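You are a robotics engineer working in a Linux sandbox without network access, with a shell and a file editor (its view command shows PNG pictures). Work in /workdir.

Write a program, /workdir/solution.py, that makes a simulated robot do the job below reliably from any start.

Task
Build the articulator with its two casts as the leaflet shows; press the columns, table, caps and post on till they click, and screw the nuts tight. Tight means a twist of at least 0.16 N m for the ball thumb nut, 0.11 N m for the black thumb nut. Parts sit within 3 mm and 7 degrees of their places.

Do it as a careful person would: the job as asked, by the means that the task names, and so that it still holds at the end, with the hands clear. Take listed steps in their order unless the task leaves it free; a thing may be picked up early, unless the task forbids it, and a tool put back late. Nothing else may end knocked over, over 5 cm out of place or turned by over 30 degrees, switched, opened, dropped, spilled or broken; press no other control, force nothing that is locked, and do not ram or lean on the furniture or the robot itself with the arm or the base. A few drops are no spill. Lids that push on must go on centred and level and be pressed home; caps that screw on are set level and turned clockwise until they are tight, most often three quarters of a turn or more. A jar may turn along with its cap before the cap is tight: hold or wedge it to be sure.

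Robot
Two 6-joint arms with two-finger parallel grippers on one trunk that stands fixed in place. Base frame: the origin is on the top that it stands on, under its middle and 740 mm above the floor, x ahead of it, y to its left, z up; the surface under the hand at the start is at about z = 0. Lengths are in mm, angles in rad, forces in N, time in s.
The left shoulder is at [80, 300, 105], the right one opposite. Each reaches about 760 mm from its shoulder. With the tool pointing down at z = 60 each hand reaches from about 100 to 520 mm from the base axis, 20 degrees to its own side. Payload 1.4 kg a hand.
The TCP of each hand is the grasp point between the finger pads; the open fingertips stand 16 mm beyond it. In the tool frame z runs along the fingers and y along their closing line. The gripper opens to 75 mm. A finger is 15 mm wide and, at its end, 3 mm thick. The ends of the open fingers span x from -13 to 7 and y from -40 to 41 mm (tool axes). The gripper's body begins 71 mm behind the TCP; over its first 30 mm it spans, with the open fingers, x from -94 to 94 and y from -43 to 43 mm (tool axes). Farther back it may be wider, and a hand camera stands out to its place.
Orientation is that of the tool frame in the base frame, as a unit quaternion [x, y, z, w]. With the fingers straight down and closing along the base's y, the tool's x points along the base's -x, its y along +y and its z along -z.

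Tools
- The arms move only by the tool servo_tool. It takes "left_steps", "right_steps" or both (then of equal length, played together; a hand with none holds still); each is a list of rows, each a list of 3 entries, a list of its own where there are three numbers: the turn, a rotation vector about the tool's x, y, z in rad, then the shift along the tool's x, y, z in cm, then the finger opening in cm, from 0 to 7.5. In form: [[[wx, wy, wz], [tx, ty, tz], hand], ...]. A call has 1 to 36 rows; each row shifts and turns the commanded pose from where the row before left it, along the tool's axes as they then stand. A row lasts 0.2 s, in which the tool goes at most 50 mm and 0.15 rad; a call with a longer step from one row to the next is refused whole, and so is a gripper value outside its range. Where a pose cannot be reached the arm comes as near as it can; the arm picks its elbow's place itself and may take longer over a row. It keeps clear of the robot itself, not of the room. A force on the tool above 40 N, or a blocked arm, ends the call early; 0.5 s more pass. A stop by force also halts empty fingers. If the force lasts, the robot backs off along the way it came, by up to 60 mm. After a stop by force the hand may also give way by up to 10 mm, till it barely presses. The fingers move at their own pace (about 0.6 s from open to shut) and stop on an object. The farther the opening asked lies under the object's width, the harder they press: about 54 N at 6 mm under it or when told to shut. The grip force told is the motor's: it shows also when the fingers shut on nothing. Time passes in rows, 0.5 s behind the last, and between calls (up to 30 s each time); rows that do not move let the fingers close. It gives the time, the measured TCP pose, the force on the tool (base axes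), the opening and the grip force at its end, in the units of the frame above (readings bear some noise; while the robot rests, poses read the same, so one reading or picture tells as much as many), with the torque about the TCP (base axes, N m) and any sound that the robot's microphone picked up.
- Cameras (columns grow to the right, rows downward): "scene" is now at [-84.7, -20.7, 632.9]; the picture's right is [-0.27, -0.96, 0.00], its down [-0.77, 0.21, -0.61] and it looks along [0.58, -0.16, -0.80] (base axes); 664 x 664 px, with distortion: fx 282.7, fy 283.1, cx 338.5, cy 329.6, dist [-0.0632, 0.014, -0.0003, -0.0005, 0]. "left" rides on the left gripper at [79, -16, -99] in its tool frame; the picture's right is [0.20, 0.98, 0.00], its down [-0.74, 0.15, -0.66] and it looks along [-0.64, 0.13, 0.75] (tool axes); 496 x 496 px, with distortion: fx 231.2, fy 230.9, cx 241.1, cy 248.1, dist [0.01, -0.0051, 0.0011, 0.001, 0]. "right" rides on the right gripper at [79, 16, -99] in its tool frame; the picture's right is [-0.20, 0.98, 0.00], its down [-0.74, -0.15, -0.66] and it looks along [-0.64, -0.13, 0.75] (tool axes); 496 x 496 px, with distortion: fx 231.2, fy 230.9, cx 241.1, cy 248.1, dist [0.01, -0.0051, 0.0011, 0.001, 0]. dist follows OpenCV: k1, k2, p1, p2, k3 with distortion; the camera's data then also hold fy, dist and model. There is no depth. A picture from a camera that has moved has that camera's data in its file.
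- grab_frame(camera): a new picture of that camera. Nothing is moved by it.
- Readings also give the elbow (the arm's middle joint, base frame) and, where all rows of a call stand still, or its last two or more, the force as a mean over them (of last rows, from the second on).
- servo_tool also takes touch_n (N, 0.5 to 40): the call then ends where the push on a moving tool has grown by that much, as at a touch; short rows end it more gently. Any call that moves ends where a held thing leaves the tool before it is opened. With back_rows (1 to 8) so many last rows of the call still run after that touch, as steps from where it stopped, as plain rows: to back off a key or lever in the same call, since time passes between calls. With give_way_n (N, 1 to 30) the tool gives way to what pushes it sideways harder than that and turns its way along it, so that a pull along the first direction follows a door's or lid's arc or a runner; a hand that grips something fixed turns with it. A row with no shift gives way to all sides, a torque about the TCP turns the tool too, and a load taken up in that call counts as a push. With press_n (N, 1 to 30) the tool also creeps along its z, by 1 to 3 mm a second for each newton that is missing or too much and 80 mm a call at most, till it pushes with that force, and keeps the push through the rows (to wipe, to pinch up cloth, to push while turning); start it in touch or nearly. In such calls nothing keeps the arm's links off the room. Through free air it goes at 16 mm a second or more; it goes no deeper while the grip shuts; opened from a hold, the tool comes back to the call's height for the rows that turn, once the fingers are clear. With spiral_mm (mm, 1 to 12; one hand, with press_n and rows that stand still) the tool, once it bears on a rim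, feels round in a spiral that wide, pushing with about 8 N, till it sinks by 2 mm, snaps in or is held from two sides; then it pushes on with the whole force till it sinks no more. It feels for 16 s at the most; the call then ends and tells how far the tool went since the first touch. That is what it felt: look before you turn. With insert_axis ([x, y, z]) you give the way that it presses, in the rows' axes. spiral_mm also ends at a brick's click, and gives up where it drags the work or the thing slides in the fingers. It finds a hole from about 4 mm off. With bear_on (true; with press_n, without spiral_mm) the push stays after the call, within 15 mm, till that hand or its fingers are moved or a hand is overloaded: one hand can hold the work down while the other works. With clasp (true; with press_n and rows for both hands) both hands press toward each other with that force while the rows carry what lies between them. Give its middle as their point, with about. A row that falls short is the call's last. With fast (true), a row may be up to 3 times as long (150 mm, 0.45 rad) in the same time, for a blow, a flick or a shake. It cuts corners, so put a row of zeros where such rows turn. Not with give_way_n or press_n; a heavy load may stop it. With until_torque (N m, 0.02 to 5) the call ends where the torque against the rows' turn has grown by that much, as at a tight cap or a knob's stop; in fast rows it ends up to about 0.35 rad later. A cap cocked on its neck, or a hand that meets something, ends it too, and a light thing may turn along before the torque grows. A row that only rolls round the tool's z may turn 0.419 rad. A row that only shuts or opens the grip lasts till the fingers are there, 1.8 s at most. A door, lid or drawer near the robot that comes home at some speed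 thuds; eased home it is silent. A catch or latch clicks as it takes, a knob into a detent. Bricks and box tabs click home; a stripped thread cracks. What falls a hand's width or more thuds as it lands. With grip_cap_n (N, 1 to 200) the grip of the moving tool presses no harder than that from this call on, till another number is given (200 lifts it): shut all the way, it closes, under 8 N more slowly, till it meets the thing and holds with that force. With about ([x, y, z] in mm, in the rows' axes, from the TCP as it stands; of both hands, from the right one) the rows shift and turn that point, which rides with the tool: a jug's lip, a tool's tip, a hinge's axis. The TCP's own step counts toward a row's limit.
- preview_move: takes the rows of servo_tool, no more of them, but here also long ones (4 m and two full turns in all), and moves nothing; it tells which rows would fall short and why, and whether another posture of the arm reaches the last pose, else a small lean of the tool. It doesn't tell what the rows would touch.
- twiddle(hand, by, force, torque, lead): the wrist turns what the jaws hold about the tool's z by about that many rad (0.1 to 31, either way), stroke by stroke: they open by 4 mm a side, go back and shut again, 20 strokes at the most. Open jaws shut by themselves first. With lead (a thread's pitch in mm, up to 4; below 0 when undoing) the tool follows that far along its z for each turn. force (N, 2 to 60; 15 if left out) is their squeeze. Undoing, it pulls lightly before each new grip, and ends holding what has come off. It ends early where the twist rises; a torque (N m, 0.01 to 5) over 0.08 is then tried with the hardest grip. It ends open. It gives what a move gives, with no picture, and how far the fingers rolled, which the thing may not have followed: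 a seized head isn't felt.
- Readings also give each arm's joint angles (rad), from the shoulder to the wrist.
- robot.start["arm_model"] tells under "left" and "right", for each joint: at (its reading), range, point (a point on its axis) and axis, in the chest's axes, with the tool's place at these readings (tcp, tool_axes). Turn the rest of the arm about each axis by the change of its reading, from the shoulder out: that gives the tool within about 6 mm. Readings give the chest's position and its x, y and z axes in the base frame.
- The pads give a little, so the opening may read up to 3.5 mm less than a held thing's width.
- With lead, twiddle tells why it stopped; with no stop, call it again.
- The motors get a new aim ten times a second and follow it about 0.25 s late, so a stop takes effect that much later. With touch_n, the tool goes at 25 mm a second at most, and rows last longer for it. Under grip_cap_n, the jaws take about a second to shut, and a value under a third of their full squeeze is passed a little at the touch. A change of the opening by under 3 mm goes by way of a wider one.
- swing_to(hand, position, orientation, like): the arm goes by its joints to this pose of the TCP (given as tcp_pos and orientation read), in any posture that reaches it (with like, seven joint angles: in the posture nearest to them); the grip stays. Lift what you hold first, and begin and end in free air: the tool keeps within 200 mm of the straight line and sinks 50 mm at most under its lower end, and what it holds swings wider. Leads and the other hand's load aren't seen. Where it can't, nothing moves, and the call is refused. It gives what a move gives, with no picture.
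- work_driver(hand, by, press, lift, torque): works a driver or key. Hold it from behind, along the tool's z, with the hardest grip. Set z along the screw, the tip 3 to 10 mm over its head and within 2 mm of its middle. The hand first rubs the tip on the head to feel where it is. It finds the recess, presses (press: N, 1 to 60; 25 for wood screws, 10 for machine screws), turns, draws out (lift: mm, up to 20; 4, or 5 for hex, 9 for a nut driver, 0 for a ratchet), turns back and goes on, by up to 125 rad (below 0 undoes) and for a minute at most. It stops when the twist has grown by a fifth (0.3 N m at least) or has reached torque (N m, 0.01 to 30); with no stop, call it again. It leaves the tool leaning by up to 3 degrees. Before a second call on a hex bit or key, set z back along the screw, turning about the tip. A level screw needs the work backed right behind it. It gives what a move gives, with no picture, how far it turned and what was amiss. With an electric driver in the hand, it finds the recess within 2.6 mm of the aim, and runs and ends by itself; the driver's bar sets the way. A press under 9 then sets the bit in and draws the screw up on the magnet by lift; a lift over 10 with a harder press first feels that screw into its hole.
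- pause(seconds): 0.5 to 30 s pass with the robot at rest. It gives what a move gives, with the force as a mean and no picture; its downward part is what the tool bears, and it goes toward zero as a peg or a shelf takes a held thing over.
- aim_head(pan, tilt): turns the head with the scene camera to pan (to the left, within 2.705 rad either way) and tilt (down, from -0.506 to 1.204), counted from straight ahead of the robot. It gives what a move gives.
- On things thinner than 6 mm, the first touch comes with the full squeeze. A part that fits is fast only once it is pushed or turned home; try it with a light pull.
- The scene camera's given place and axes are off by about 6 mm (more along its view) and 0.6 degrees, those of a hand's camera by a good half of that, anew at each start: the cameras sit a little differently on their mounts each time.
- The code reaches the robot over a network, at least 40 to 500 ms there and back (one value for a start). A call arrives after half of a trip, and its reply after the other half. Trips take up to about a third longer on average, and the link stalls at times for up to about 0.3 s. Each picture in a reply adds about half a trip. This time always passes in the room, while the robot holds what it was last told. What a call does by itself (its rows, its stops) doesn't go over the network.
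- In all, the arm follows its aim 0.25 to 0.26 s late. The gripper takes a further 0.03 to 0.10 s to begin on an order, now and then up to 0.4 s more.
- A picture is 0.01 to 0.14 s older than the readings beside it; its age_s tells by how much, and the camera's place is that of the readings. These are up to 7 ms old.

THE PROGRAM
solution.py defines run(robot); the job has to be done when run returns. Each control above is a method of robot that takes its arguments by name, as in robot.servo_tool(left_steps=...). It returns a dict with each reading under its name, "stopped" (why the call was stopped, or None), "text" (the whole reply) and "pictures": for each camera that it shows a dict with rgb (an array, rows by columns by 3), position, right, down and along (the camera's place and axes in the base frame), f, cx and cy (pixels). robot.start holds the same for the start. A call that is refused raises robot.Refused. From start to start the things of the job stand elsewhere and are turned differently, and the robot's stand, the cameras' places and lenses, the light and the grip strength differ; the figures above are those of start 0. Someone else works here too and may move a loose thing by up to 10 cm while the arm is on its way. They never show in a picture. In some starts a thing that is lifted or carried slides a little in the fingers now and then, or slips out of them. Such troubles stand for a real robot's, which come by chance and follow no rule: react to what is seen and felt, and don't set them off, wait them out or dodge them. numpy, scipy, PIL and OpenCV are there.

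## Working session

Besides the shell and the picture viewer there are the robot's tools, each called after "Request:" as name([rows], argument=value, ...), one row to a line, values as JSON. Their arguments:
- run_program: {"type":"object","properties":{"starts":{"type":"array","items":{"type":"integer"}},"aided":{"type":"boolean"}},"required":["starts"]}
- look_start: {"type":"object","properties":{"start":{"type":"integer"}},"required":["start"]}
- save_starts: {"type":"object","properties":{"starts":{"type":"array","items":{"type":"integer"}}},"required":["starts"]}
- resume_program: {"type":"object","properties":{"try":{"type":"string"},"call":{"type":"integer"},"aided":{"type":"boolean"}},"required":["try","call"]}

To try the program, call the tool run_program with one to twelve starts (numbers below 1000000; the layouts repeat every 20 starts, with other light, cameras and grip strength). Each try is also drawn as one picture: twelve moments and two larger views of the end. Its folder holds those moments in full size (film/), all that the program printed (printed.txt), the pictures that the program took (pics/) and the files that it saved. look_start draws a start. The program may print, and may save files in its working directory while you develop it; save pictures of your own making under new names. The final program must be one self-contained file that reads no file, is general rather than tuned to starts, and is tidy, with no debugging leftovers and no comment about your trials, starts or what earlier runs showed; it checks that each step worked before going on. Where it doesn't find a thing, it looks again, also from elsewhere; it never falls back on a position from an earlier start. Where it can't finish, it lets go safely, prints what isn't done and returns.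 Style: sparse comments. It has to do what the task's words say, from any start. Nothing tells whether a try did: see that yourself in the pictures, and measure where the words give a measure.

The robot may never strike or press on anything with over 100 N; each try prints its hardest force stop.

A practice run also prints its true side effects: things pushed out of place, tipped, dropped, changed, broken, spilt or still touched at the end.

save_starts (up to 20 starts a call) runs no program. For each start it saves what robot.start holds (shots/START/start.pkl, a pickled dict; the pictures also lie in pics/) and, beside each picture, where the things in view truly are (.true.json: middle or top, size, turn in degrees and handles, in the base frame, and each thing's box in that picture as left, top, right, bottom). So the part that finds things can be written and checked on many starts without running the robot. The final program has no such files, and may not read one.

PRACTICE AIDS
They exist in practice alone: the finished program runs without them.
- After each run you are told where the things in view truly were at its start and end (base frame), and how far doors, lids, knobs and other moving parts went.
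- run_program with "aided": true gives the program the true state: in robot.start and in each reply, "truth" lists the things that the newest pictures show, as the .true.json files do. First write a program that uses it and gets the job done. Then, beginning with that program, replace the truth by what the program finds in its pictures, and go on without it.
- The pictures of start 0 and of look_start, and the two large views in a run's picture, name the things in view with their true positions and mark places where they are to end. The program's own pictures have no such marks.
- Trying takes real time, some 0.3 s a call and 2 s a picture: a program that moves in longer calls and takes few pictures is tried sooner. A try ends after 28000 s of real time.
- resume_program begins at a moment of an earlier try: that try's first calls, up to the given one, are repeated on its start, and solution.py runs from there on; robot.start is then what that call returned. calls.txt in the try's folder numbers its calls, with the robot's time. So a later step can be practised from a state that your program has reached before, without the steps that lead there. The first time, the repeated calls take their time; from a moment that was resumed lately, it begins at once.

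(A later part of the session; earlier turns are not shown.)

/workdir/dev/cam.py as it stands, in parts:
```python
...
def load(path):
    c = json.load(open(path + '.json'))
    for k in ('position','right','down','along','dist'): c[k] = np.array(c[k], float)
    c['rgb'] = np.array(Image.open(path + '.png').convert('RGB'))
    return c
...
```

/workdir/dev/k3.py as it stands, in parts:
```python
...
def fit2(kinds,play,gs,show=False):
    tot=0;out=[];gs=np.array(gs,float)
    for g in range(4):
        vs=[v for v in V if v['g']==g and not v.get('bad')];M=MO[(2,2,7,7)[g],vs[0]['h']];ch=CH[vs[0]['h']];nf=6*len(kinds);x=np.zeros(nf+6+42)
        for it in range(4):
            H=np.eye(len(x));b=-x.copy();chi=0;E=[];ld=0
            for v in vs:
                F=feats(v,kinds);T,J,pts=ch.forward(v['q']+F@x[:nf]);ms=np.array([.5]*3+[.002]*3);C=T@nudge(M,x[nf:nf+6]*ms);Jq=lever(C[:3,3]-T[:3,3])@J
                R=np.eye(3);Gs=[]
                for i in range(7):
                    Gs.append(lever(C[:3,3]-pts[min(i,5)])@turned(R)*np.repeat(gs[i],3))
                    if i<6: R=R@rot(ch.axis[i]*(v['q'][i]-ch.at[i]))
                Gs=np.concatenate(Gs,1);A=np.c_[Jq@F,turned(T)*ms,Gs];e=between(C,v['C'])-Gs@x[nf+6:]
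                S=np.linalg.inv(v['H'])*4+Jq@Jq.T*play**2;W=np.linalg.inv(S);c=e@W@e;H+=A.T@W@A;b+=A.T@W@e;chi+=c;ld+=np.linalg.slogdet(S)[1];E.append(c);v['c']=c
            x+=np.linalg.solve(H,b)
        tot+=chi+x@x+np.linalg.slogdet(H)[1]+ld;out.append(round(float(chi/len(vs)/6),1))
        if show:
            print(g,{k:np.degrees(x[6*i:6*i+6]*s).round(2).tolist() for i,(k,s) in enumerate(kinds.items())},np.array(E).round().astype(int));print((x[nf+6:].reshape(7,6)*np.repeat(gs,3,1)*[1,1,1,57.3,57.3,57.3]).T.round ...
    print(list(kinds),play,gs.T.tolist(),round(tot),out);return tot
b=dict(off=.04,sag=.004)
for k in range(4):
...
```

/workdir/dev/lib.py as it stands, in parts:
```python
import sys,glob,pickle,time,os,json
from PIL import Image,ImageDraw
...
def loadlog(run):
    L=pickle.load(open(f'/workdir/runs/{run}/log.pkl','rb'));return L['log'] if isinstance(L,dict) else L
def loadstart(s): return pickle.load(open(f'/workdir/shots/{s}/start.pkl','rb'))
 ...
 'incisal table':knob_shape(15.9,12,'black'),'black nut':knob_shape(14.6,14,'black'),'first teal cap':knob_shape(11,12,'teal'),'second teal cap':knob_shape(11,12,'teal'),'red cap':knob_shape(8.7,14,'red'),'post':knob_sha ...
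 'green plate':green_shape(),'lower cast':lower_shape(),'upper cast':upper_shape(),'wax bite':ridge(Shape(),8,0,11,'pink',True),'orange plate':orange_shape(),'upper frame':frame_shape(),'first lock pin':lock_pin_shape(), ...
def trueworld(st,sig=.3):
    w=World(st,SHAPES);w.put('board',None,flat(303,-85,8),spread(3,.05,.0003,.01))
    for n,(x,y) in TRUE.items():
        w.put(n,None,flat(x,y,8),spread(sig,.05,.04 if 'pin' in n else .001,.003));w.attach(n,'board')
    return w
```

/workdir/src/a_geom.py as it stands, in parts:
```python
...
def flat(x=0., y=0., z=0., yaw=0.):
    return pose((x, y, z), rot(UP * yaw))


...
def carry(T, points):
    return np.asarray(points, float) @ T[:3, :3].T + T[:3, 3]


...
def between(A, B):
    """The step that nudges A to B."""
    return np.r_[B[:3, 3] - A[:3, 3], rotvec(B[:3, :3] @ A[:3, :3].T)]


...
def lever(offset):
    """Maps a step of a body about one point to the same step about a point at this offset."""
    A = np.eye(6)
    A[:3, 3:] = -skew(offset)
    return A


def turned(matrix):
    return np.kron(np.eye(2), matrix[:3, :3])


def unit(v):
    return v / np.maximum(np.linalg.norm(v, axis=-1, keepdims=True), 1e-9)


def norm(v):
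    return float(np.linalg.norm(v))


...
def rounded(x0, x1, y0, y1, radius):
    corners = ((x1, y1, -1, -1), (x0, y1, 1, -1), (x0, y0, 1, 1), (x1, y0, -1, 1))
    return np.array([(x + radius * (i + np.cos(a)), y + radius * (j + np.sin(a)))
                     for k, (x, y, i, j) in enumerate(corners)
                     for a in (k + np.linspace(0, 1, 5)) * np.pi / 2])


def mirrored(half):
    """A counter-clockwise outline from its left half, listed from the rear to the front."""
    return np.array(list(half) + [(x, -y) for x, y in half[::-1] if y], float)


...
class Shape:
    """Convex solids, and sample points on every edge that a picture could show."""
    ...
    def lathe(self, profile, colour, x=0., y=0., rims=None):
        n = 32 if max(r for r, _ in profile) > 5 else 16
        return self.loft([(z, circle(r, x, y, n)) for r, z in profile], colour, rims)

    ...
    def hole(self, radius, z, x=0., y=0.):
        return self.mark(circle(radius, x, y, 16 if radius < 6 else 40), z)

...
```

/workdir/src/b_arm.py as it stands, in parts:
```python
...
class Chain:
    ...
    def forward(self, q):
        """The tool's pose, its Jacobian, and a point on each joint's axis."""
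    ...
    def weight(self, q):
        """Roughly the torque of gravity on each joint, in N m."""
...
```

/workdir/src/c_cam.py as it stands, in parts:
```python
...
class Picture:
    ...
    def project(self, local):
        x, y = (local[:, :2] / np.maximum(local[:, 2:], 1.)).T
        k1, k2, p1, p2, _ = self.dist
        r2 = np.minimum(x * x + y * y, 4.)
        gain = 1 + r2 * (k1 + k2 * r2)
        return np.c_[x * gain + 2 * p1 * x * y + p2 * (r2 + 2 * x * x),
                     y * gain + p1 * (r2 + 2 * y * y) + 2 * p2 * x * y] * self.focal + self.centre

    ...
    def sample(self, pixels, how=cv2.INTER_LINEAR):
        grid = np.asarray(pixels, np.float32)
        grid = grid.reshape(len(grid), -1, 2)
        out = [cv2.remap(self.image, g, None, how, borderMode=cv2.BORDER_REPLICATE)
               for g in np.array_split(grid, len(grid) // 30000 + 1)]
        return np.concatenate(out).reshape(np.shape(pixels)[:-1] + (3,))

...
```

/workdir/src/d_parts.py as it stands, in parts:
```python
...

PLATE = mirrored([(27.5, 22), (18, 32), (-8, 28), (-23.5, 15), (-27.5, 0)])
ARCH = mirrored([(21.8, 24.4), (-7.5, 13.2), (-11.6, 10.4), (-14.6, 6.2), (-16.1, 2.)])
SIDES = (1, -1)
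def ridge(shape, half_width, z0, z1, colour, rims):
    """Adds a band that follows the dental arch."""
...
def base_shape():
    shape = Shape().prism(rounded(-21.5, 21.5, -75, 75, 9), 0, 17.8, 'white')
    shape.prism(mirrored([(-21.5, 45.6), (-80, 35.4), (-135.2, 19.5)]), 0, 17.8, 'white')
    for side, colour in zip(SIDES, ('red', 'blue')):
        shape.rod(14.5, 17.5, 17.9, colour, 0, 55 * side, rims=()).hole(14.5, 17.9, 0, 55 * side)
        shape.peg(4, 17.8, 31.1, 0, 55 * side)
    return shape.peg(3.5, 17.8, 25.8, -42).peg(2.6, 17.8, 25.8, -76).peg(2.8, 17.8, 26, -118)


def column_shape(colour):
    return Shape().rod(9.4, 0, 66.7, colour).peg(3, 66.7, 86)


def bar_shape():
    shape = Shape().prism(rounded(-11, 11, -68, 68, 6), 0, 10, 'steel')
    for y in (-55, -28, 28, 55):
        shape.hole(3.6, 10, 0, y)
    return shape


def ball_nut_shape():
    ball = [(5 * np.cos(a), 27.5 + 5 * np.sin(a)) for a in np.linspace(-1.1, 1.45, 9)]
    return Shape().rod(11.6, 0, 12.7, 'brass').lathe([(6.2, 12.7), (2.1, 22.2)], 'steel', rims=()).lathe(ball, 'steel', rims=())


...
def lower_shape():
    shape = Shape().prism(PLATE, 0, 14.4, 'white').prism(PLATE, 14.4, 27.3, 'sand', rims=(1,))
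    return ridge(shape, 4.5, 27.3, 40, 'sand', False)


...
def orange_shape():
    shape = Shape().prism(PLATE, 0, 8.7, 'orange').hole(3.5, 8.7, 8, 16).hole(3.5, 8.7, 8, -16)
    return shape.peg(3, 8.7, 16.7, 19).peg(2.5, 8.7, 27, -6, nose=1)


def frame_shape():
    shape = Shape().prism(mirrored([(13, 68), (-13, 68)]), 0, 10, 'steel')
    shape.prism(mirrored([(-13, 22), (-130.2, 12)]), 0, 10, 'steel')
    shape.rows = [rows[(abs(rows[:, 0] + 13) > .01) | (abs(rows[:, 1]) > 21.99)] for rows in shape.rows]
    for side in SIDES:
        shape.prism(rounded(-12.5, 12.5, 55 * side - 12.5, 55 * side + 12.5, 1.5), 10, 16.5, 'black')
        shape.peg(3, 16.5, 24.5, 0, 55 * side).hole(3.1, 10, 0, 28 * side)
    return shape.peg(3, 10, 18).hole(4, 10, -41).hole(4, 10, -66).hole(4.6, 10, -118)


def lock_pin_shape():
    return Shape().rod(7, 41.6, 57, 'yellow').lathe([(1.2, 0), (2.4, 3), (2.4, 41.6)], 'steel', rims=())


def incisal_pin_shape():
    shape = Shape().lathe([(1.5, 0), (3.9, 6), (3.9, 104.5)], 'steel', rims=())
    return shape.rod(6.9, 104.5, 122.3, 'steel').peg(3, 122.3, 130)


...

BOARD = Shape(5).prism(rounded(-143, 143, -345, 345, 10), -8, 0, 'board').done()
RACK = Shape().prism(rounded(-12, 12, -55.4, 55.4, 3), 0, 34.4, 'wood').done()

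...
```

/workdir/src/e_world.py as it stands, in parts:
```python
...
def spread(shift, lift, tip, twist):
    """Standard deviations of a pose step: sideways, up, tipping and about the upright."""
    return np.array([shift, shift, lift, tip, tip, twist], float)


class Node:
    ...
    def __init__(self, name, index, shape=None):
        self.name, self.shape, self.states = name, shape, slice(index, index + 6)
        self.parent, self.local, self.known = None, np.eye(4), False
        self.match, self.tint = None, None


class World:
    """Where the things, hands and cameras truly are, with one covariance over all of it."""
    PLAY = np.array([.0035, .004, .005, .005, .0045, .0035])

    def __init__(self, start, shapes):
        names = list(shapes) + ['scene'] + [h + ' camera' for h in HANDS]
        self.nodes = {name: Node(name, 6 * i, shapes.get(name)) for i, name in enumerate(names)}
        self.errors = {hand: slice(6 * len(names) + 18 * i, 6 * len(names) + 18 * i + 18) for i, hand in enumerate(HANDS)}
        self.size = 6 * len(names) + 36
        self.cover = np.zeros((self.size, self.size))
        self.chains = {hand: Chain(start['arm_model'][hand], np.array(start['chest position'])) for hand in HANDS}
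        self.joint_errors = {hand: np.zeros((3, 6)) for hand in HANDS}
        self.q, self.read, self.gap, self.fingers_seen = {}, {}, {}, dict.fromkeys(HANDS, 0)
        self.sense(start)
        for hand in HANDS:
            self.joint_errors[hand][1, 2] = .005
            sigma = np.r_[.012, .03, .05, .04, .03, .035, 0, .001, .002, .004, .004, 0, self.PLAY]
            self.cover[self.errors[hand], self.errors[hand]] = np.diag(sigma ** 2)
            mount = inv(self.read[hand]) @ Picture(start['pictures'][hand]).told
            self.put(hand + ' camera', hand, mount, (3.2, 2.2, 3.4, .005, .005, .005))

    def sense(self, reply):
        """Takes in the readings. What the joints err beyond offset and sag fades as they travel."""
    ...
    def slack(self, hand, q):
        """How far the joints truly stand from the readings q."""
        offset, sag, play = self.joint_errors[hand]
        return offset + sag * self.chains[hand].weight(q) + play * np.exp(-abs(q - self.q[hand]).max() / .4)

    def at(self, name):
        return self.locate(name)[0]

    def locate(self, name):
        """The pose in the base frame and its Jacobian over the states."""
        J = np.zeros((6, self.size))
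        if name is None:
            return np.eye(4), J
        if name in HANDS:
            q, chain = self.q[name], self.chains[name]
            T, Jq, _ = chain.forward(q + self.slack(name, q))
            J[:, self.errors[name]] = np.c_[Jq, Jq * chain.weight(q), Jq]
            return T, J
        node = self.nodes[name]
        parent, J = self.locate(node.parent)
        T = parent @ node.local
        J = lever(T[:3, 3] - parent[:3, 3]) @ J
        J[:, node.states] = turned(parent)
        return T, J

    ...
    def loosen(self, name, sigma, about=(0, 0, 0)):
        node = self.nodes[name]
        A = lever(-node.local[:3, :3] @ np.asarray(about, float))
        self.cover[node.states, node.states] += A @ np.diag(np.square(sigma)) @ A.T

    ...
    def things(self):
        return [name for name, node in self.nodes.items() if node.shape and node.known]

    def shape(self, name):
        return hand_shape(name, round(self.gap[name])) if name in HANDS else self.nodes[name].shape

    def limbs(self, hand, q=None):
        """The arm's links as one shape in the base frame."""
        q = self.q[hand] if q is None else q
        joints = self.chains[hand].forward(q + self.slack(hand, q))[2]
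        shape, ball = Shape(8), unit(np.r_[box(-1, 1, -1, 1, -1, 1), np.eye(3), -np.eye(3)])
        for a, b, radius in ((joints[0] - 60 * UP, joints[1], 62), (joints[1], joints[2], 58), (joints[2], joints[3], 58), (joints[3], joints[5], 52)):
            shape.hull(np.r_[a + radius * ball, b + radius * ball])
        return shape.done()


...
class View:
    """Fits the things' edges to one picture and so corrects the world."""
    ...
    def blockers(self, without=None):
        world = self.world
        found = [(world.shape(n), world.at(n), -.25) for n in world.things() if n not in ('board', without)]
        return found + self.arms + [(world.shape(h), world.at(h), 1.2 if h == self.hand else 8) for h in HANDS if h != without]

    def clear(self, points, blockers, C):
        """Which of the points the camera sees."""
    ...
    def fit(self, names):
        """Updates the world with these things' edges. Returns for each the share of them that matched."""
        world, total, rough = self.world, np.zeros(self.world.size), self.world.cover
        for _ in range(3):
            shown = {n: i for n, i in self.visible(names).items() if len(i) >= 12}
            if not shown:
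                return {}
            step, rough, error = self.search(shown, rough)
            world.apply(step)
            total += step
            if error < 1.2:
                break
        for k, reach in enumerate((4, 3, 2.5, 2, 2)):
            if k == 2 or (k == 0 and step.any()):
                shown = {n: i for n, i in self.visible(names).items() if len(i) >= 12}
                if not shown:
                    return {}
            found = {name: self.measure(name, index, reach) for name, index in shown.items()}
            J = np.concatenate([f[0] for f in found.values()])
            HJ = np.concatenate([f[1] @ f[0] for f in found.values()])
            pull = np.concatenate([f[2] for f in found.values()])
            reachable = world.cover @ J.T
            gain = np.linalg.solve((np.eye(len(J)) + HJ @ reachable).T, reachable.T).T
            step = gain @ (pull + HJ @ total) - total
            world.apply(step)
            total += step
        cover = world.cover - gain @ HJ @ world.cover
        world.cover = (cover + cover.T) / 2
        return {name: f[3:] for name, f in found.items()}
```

```bash
cd /workdir/dev; export OMP_NUM_THREADS=1 OPENBLAS_NUM_THREADS=1; python3 - <<'E'
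s=open('k3.py').read()
s=s[:s.index("b=dict(off")]+"""
b=dict(off=.03,sag=.004);B=[(7,.012)]
for k in range(6):
    fit2(b,.002,B+[(.5,.003)]*6)
    w=max([v for v in V if not v.get('bad')],key=lambda v:v['c']);w['bad']=True
print()
for p in (.001,.002):
  fit2(b,p,B+[(0,0)]*6);fit2(b,p,B+[(.5,.003)]*6);fit2(b,p,B+[(1,.006)]*6);fit2(b,p,[(7,0)]+[(0,0)]*6)
  for ex in (dict(dir=.001),dict(gain=.005),dict(sgn=.002),dict(sin=.005,cos=.005)): fit2({**b,**ex},p,B+[(0,0)]*6)
fit2({**b,'dir':.002,'gain':.005},.001,B+[(0,0)]*6,True)
"""
s=s.replace(".T.round(1))",")[0].round(1))").replace("print((x[nf+6:]","print(((x[nf+6:]").replace("[1,1,1,57.3,57.3,57.3]))[0]","[1,1,1,57.3,57.3,57.3]))[0]").replace("gs.T.tolist()","gs[:2].tolist()")
open('k3.py','w').write(s)
E
python3 k3.py | tail -n +7
```

```text
['off', 'sag'] 0.001 [[7.0, 0.012], [0.0, 0.0]] -2208 [2.1, 1.7, 1.6, 1.6]
['off', 'sag'] 0.001 [[7.0, 0.012], [0.5, 0.003]] -2267 [1.4, 1.5, 1.2, 1.4]
['off', 'sag'] 0.001 [[7.0, 0.012], [1.0, 0.006]] -2236 [1.3, 1.5, 1.1, 1.3]
['off', 'sag'] 0.001 [[7.0, 0.0], [0.0, 0.0]] -1050 [3.4, 5.8, 2.3, 2.8]
['off', 'sag', 'dir'] 0.001 [[7.0, 0.012], [0.0, 0.0]] -2279 [1.6, 1.4, 1.3, 1.5]
['off', 'sag', 'gain'] 0.001 [[7.0, 0.012], [0.0, 0.0]] -2290 [1.5, 1.4, 1.4, 1.4]
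['off', 'sag', 'sgn'] 0.001 [[7.0, 0.012], [0.0, 0.0]] -2244 [1.9, 1.6, 1.5, 1.5]
['off', 'sag', 'sin', 'cos'] 0.001 [[7.0, 0.012], [0.0, 0.0]] -2290 [1.5, 1.4, 1.4, 1.3]
['off', 'sag'] 0.002 [[7.0, 0.012], [0.0, 0.0]] -2263 [1.1, 0.7, 0.8, 0.8]
['off', 'sag'] 0.002 [[7.0, 0.012], [0.5, 0.003]] -2266 [0.7, 0.6, 0.6, 0.7]
['off', 'sag'] 0.002 [[7.0, 0.012], [1.0, 0.006]] -2237 [0.7, 0.6, 0.5, 0.6]
['off', 'sag'] 0.002 [[7.0, 0.0], [0.0, 0.0]] -1862 [1.5, 2.2, 1.0, 1.2]
['off', 'sag', 'dir'] 0.002 [[7.0, 0.012], [0.0, 0.0]] -2270 [0.9, 0.6, 0.7, 0.7]
['off', 'sag', 'gain'] 0.002 [[7.0, 0.012], [0.0, 0.0]] -2268 [0.9, 0.6, 0.7, 0.7]
['off', 'sag', 'sgn'] 0.002 [[7.0, 0.012], [0.0, 0.0]] -2272 [1.0, 0.7, 0.8, 0.7]
['off', 'sag', 'sin', 'cos'] 0.002 [[7.0, 0.012], [0.0, 0.0]] -2265 [0.8, 0.6, 0.7, 0.7]
0 {'off': [0.18, 0.99, -1.15, -0.95, 0.19, 2.99], 'sag': [0.0, 0.02, 0.07, 0.17, 0.22, -0.0], 'dir': [-0.08, -0.03, -0.02, -0.03, -0.06, -0.04], 'gain': [0.03, -0.13, -0.03, -0.21, -0.78, -0.09]} [ 7  4  3  5 41 11  3 14  6  3  3  3  4  4]
[-7.4  3.5 -0.6 -0.1 -0.8 -0. ]
1 {'off': [0.39, 0.29, -0.27, 3.06, 1.64, 1.14], 'sag': [0.0, 0.03, -0.0, 0.34, 0.15, 0.0], 'dir': [-0.04, -0.0, 0.04, -0.02, -0.08, -0.04], 'gain': [0.07, 0.13, -0.02, -0.21, -0.27, -0.06]} [ 7  6  8  5 10 11  3 11 11  6  2 34  2  7  2  2  7  3  3  4  3  4  7 14 15 14  6  3 10  5 15  6 11  9  6 11  6]
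[11.3  0.2 -5.3  0.  -0.9  0.1]
2 {'off': [-0.22, 0.67, -0.64, 1.17, -0.31, -1.98], 'sag': [0.0, 0.01, 0.11, 0.29, 0.18, 0.0], 'dir': [-0.09, -0.02, 0.03, -0.03, 0.02, -0.0], 'gain': [0.18, -0.02, -0.07, 0.09, -0.62, -0.05]} [ 8  2  1  5 25 10  3  5  4  1  6  3 12]
[ 6.  -0.4 -1.2 -0.1 -0.6  0. ]
3 {'off': [0.18, -0.2, 0.16, 1.7, 0.89, -1.72], 'sag': [0.0, 0.04, 0.0, 0.53, 0.09, 0.0], 'dir': [-0.05, -0.04, -0.03, 0.02, -0.02, -0.01], 'gain': [0.07, -0.04, 0.02, -0.01, -0.31, -0.13]} [ 6 16  3  5  7  7  3  1  4  2  9  8 13 25]
[ 8.5  1.7 -1.9 -0.1 -0.5  0. ]
['off', 'sag', 'dir', 'gain'] 0.001 [[7.0, 0.012], [0.0, 0.0]] -2302 [1.3, 1.3, 1.1, 1.3]
```

```bash
cd /workdir/src; export OMP_NUM_THREADS=1 OPENBLAS_NUM_THREADS=1; python3 - <<'E'
s=open('e_world.py').read()
s=s.replace("PLAY = np.array([.0035, .004, .005, .005, .0045, .0035])","PLAY = np.array([.002, .002, .0025, .003, .003, .003])")
s=s.replace("[h + ' camera' for h in HANDS]","[hand + end for hand in HANDS for end in (' camera', ' foot')]")
s=s.replace("""            self.joint_errors[hand][1, 2] = .005
            sigma = np.r_[.012, .03, .05, .04, .03, .035, 0, .001, .002, .004, .004, 0, self.PLAY]
""","""            self.joint_errors[hand][1, 3] = .005
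            self.loosen(hand + ' foot', (8, 4, 3, .008, .014, 0), self.chains[hand].point[1])
            sigma = np.r_[.012, .018, .02, .038, .03, .04, 0, .0007, .0015, .006, .005, 0, self.PLAY]
""")
s=s.replace("""            J[:, self.errors[name]] = np.c_[Jq, Jq * chain.weight(q), Jq]
            return T, J
""","""            foot, J = self.locate(name + ' foot')
            J = lever(foot[:3, :3] @ T[:3, 3]) @ J
            J[:, self.errors[name]] = turned(foot) @ np.c_[Jq, Jq * chain.weight(q), Jq]
            return foot @ T, J
""")
s=s.replace("joints = self.chains[hand].forward(q + self.slack(hand, q))[2]","joints = carry(self.at(hand + ' foot'), self.chains[hand].forward(q + self.slack(hand, q))[2])")
s=s.replace("        self.match, self.tint = None, None\n","")
s=s.replace("self.world.cover\n        for _ in range(3)","self.world.cover * 1.5\n        for _ in range(3)")
open('e_world.py','w').write(s)
s=open('d_parts.py').read()
s=s.replace("PLATE = mirrored([(27.5, 22), (18, 32), (-8, 28), (-23.5, 15), (-27.5, 0)])","PLATE = mirrored([(27.4, 22), (17.95, 31.9), (-7.95, 27.9), (-23.35, 14.95), (-27.35, 0)])")
s=s.replace("ARCH = mirrored([(21.8, 24.4), (-7.5, 13.2), (-11.6, 10.4), (-14.6, 6.2), (-16.1, 2.)])","ARCH = mirrored([(21.8, 24.5), (-7.5, 13.7), (-12, 10.4), (-14.8, 6.2), (-16, 2)])")
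s=s.replace("rounded(-21.5, 21.5, -75, 75, 9), 0, 17.8","rounded(-21.3, 21.3, -74.8, 74.8, 8.6), 0, 17.4").replace("(-21.5, 45.6), (-80, 35.4), (-135.2, 19.5)]), 0, 17.8","(-21.3, 45.7), (-79.7, 35.9), (-135.1, 20)]), 0, 17.4")
s=s.replace("17.5, 17.9, colour","17, 17.5, colour").replace("hole(14.5, 17.9","hole(14.5, 17.5").replace("peg(4, 17.8, 31.1","peg(4, 17.4, 31").replace("shape.peg(3.5, 17.8, 25.8, -42).peg(2.6, 17.8, 25.8, -76).peg(2.8, 17.8, 26, -118)","shape.peg(3.6, 17.4, 25, -42).peg(2.6, 17.4, 25, -76).peg(3, 17.4, 26, -118)")
s=s.replace("rod(9.4, 0, 66.7","rod(9.35, 0, 66.7").replace("rounded(-11, 11, -68, 68, 6)","rounded(-10.9, 10.9, -67.9, 67.9, 6)").replace("(6.2, 12.7), (2.1, 22.2)","(6.3, 12.7), (2, 22.6)")
s=s.replace("14.4, 27.3, 'sand'","14.4, 27.2, 'sand'").replace("4.5, 27.3, 40","4.5, 27.2, 40").replace("(-130.2, 12)","(-129.9, 11.9)").replace("[(13, 68), (-13, 68)]","[(13, 67.9), (-13, 67.9)]").replace("peg(2.5, 8.7, 27, -6, nose=1)","peg(2.5, 8.7, 27, -5.6, nose=1)")
s=s.replace("rod(7, 41.6, 57, 'yellow').lathe([(1.2, 0), (2.4, 3), (2.4, 41.6)]","rod(6.9, 41, 57, 'yellow').lathe([(1.2, 0), (2.4, 3), (2.4, 41)]").replace("(3.9, 104.5)","(3.9, 104)").replace("rod(6.9, 104.5, 122.3, 'steel').peg(3, 122.3, 130)","rod(6.9, 104, 122, 'steel').peg(3, 122, 130)")
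s=s.replace("rounded(-143, 143, -345, 345, 10)","rounded(-149.6, 149.6, -349.6, 349.6, 12)").replace("rounded(-12, 12, -55.4, 55.4, 3), 0, 34.4","rounded(-12, 12, -55, 55, 3.2), 0, 34")
open('d_parts.py','w').write(s)
s=open('../dev/lib.py').read()
s=s.replace("flat(303,-85,8),spread(3,.05,.0003,.01)","flat(305,-85,8),spread(.3,.05,.0003,.001)").replace("ridge(Shape(),8,0","ridge(Shape(),7.85,0").replace("import sys,glob","import os;os.environ['OMP_NUM_THREADS']=os.environ['OPENBLAS_NUM_THREADS']='1'\nimport sys,glob")
open('../dev/lib.py','w').write(s)
E
cd ../dev; cat > t5.py <<'E'
from lib import *
COL=[]
def stats(v,tag):
    w=v.world;C=w.at(v.camera);bl=v.blockers();out={}
    for n in w.things():
        s=w.shape(n);T=w.at(n);p,nn,k=s.skin;p=carry(T,p);nn=nn@T[:3,:3].T;m=((unit(C[:3,3]-p)*nn).sum(1)>.35)
        if m.any(): m[m]=v.clear(p[m],bl,C)
        if m.sum()>5:
            uv=v.picture.project(carry(inv(C),p[m]));c=v.picture.sample(uv);cl=np.array([s.solids[j].colour for j in k[m]])
            for x in set(cl): out[n,x]=np.c_[c[cl==x],nn[m][cl==x,2]]
    COL.append((tag,v.camera,out))
for run,s,n in (('005_start2',2,25),('007_start2',2,36),('007_start7',7,36)):
    st=loadstart(s);w=trueworld(st);res=[];t=time.time()
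    names=[n for n in w.things() if 'pin' not in n and (n!='upper frame' or run!='007_start2')]
    for cam in HANDS: View(w,cam,st['pictures'][cam]).fit([cam])
    for j,l in enumerate(loadlog(run)[:n]):
        w.sense(l['last']);v=View(w,l['h'],l['pic']);C0=w.at(v.camera);r=v.fit(names);tot=sum(b for a,b in r.values());m=sum(a*b for a,b in r.values())/max(tot,1)
        e=between(C0@inv(w.nodes[v.camera].local),w.at(v.hand));res.append(f'{m:.2f}/{norm(e[:3]):.1f}')
        if m>.8 and run!='007_start2': stats(v,s)
    print(' '.join(res),(time.time()-t)/n)
res=[]
for s in range(20):
    st=loadstart(s);w=trueworld(st);w.loosen('board',spread(5,2,.005,.015))
    for cam in ('scene',)+HANDS:
        v=View(w,cam,st['pictures'][cam])
        if v.hand: res.append(f'({v.fit([cam])[cam][0]:.2f})')
        r=v.fit([n for n in w.things() if 'incisal pin' not in n]);tot=sum(b for a,b in r.values());m=sum(a*b for a,b in r.values())/max(tot,1);res.append(f'{m:.2f}')
        if m>.7: stats(v,s)
    res.append('|')
print(' '.join(res))
pickle.dump(COL,open('col.pkl','wb'))
E
time python3 t5.py
```

```text
0.46/7.8 0.50/1.7 0.60/1.1 0.57/1.5 0.88/1.7 0.74/1.0 0.81/2.6 0.56/1.2 0.73/3.7 0.89/4.4 0.93/0.6 0.93/1.5 0.84/2.9 0.88/4.7 0.91/1.2 0.95/1.3 0.90/3.7 0.96/3.5 0.98/1.5 0.93/1.6 0.97/3.1 0.96/0.9 0.92/1.2 0.97/3.0 0.96/2.8 0.7439873695373536
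0.90/6.5 0.93/2.2 0.88/2.4 0.85/1.2 0.91/0.6 0.90/1.5 0.94/1.8 0.95/1.9 0.81/0.9 1.00/0.7 0.97/1.0 1.00/0.2 0.97/1.6 0.84/0.8 0.83/0.4 0.93/1.2 0.92/0.8 0.96/5.2 0.88/2.6 0.92/0.8 0.93/0.2 0.95/0.6 0.96/1.6 0.94/0.7 0.83/0.2 0.92/0.3 0.95/0.8 0.93/0.9 0.89/1.0 0.75/0.8 0.97/0.6 0.91/0.6 0.95/0.4 0.92/0.8 0.93/0.5 0.93/0.7 0.4122116102112664
0.86/5.2 0.85/1.4 0.82/1.3 0.71/0.9 0.93/0.6 0.94/1.4 0.96/1.6 0.93/1.5 0.93/1.1 0.92/0.5 0.94/1.1 1.00/0.1 0.97/1.0 0.87/0.2 0.90/0.7 0.94/1.1 0.92/0.5 0.85/3.4 0.88/2.5 0.90/2.1 0.91/0.6 0.93/0.2 0.95/1.1 0.93/1.3 0.86/0.9 0.89/1.2 0.95/0.3 0.93/1.3 0.89/1.5 0.82/0.8 0.96/1.5 0.93/0.6 0.96/0.5 0.89/1.1 0.91/1.3 0.91/1.2 0.5352270272043016
0.89 (1.00) 0.62 (0.99) 0.90 | 0.94 (1.00) 0.87 (0.98) 0.62 | 0.82 (1.00) 0.81 (0.98) 0.94 | 0.94 (1.00) 0.79 (1.00) 0.71 | 0.93 (1.00) 0.82 (0.99) 0.61 | 0.93 (1.00) 0.88 (0.99) 0.59 | 0.93 (1.00) 0.49 (1.00) 0.70 | 0.95 (1.00) 0.55 (1.00) 0.89 | 0.92 (1.00) 0.77 (0.98) 0.95 | 0.95 (1.00) 0.50 (0.98) 0.91 | 0.93 (1.00) 0.60 (0.97) 0.95 | 0.89 (1.00) 0.69 (0.99) 0.87 | 0.94 (1.00) 0.81 (0.98) 0.64 | 0.93 (1.00) 0.87 (0.99) 0.48 | 0.94 (1.00) 0.67 (1.00) 0.60 | 0.96 (1.00) 0.87 (1.00) 0.46 | 0.93 (1.00) 0.74 (0.97) 0.44 | 0.93 (1.00) 0.64 (0.99) 0.68 | 0.94 (1.00) 0.79 (1.00) 0.67 | 0.94 (1.00) 0.87 (0.98) 0.95 |
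real	1m50.797s
user	1m47.542s
sys	0m2.916s
```

```bash
cd /workdir/dev; cat > t7.py <<'E'
from lib import *
COL=pickle.load(open('col.pkl','rb'));A={};B=[]
for tag,cam,out in COL:
    if ('board','board') not in out or len(out['board','board'])<30: continue
    b=np.median(out['board','board'][:,:3],0);B.append(np.r_[b,cam=='scene'])
    for (n,c),x in out.items():
        if len(x)>3: A.setdefault((c,n.split()[-1] if c in('steel','white','red','blue') else ''),[]).append(np.c_[x[:,:3]/b*[62,70,88],x[:,3],np.full(len(x),cam=='scene')][np.random.permutation(len(x))[:40]])
B=np.array(B);print(B[B[:,3]>0][:,:3].round().astype(int).tolist());print(np.percentile(B[B[:,3]==0][:,:3],(0,10,50,90,100),0))
for k in sorted(A):
    x=np.concatenate(A[k]);s=''
    for sc in (0,1):
        y=x[x[:,4]==sc][:,:3]
        if len(y)<30: continue
        t=y.sum(1)+30;f=np.c_[(y[:,0]-y[:,1])/t*100,(y[:,0]+y[:,1]-2*y[:,2])/t*50,y.mean(1)]
        s+=' | '+' '.join(str(np.percentile(f[:,j],(10,50,90)).round().astype(int)) for j in range(3))
    print(k,s)
E
python3 t7.py
```

```text
[[63, 62, 68], [56, 58, 65], [85, 93, 102], [67, 74, 82], [71, 77, 87], [73, 74, 78], [68, 71, 78], [59, 72, 85], [76, 80, 84], [76, 80, 90], [62, 64, 68], [63, 69, 77], [64, 66, 69], [64, 71, 79], [75, 82, 89], [65, 69, 75], [70, 74, 83], [59, 67, 78], [61, 65, 71], [80, 82, 90]]
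[[ 53.03  56.78  63.59]
 [ 59.25  63.8   71.1 ]
 [ 74.23  77.41  85.05]
 [ 86.5   89.19  98.  ]
 [ 96.78 101.04 107.85]]
(np.str_('black'), '')  | [-1  1  2] [-5 -1  0] [19 42 62] | [-2  1  2] [-6 -2  0] [25 45 55]
(np.str_('blue'), 'column')  | [-13 -10  -7] [-47 -42 -30] [21 30 58] | [-12 -10  -5] [-47 -38 -18] [22 29 51]
(np.str_('board'), '')  | [-4 -3 -2] [-10  -9  -7] [47 73 88] | [-4 -3 -2] [-10  -9  -6] [56 73 81]
(np.str_('brass'), '')  | [ 1  6 10] [ 6 18 24] [ 21  59 138] | [2 6 8] [ 3 13 19] [28 59 74]
(np.str_('green'), '')  | [-30 -25 -16] [ 5  8 10] [ 31  87 116] | [-26 -24 -19] [3 8 9] [58 86 94]
(np.str_('orange'), '')  | [14 19 25] [16 24 32] [ 47 114 130] | [18 23 26] [20 29 33] [ 64  94 102]
(np.str_('pink'), '')  | [21 28 34] [ 4  8 11] [ 32  82 119] | [16 26 29] [1 6 8] [ 56 101 115]
(np.str_('red'), 'cap')  | [17 34 40] [ 4 17 21] [ 32  73 105] | [17 29 38] [ 3 12 19] [42 71 94]
(np.str_('red'), 'column')  | [24 41 51] [10 20 27] [14 22 51] | [12 36 47] [ 4 17 24] [16 23 49]
(np.str_('sand'), '')  | [2 4 6] [ 9 12 15] [ 66 113 157] | [3 4 5] [ 8 12 13] [ 83 116 131]
(np.str_('sky'), '')  | [-4 -3 -2] [-8 -6 -3] [34 74 97]
(np.str_('steel'), 'bar')  | [-2 -1  0] [-6 -3 -2] [ 65 133 224] | [-1  0  0] [-6 -4 -3] [ 57 155 184]
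(np.str_('steel'), 'base')  | [-1  1  8] [-12  -2   3] [ 65  98 144] | [-3  1 17] [-19  -1   8] [ 85 124 151]
(np.str_('steel'), 'column')  | [-2  0  3] [-7 -2  0] [ 55  84 125] | [-1  1  6] [-7 -2  1] [ 78  97 109]
(np.str_('steel'), 'frame')  | [-3  0  1] [-8 -3 -2] [ 44  98 126] | [-2  0  1] [-7 -3 -2] [40 82 92]
(np.str_('steel'), 'nut')  | [-1  1  5] [-4 -1  6] [ 50  64 117] | [-1  3  6] [-4  3 10] [ 54  67 100]
(np.str_('steel'), 'pin')  | [0 2 7] [-2  0  9] [ 57  82 138] | [ 6  8 10] [ 6 10 15] [49 55 65]
(np.str_('steel'), 'plate')  | [ 1  5 13] [-2  2 14] [ 68  97 136] | [11 14 19] [10 15 20] [ 79  90 105]
(np.str_('teal'), '')  | [-31 -25 -14] [-18 -15 -10] [ 42 104 146] | [-29 -25 -18] [-18 -16 -14] [ 45  98 113]
(np.str_('white'), 'base')  | [-3  0  2] [-7 -2  0] [ 60 173 213] | [-1  0  1] [-4 -2 -1] [102 187 198]
(np.str_('white'), 'cast')  | [-1  1  2] [-2  0  2] [ 70 115 182] | [-1  0  1] [-4 -1  2] [70 83 95]
(np.str_('white'), 'post')  | [-1  1  2] [-3 -1  1] [ 63  89 168] | [-1  0  1] [-4 -2 -1] [ 63  85 179]
(np.str_('wood'), '')  | [6 7 9] [ 9 11 13] [ 51  64 117] | [6 8 9] [ 8 12 15] [50 60 83]
(np.str_('yellow'), '')  | [2 7 9] [19 33 38] [ 70 100 148] | [4 6 8] [16 26 33] [ 72  92 115]
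```

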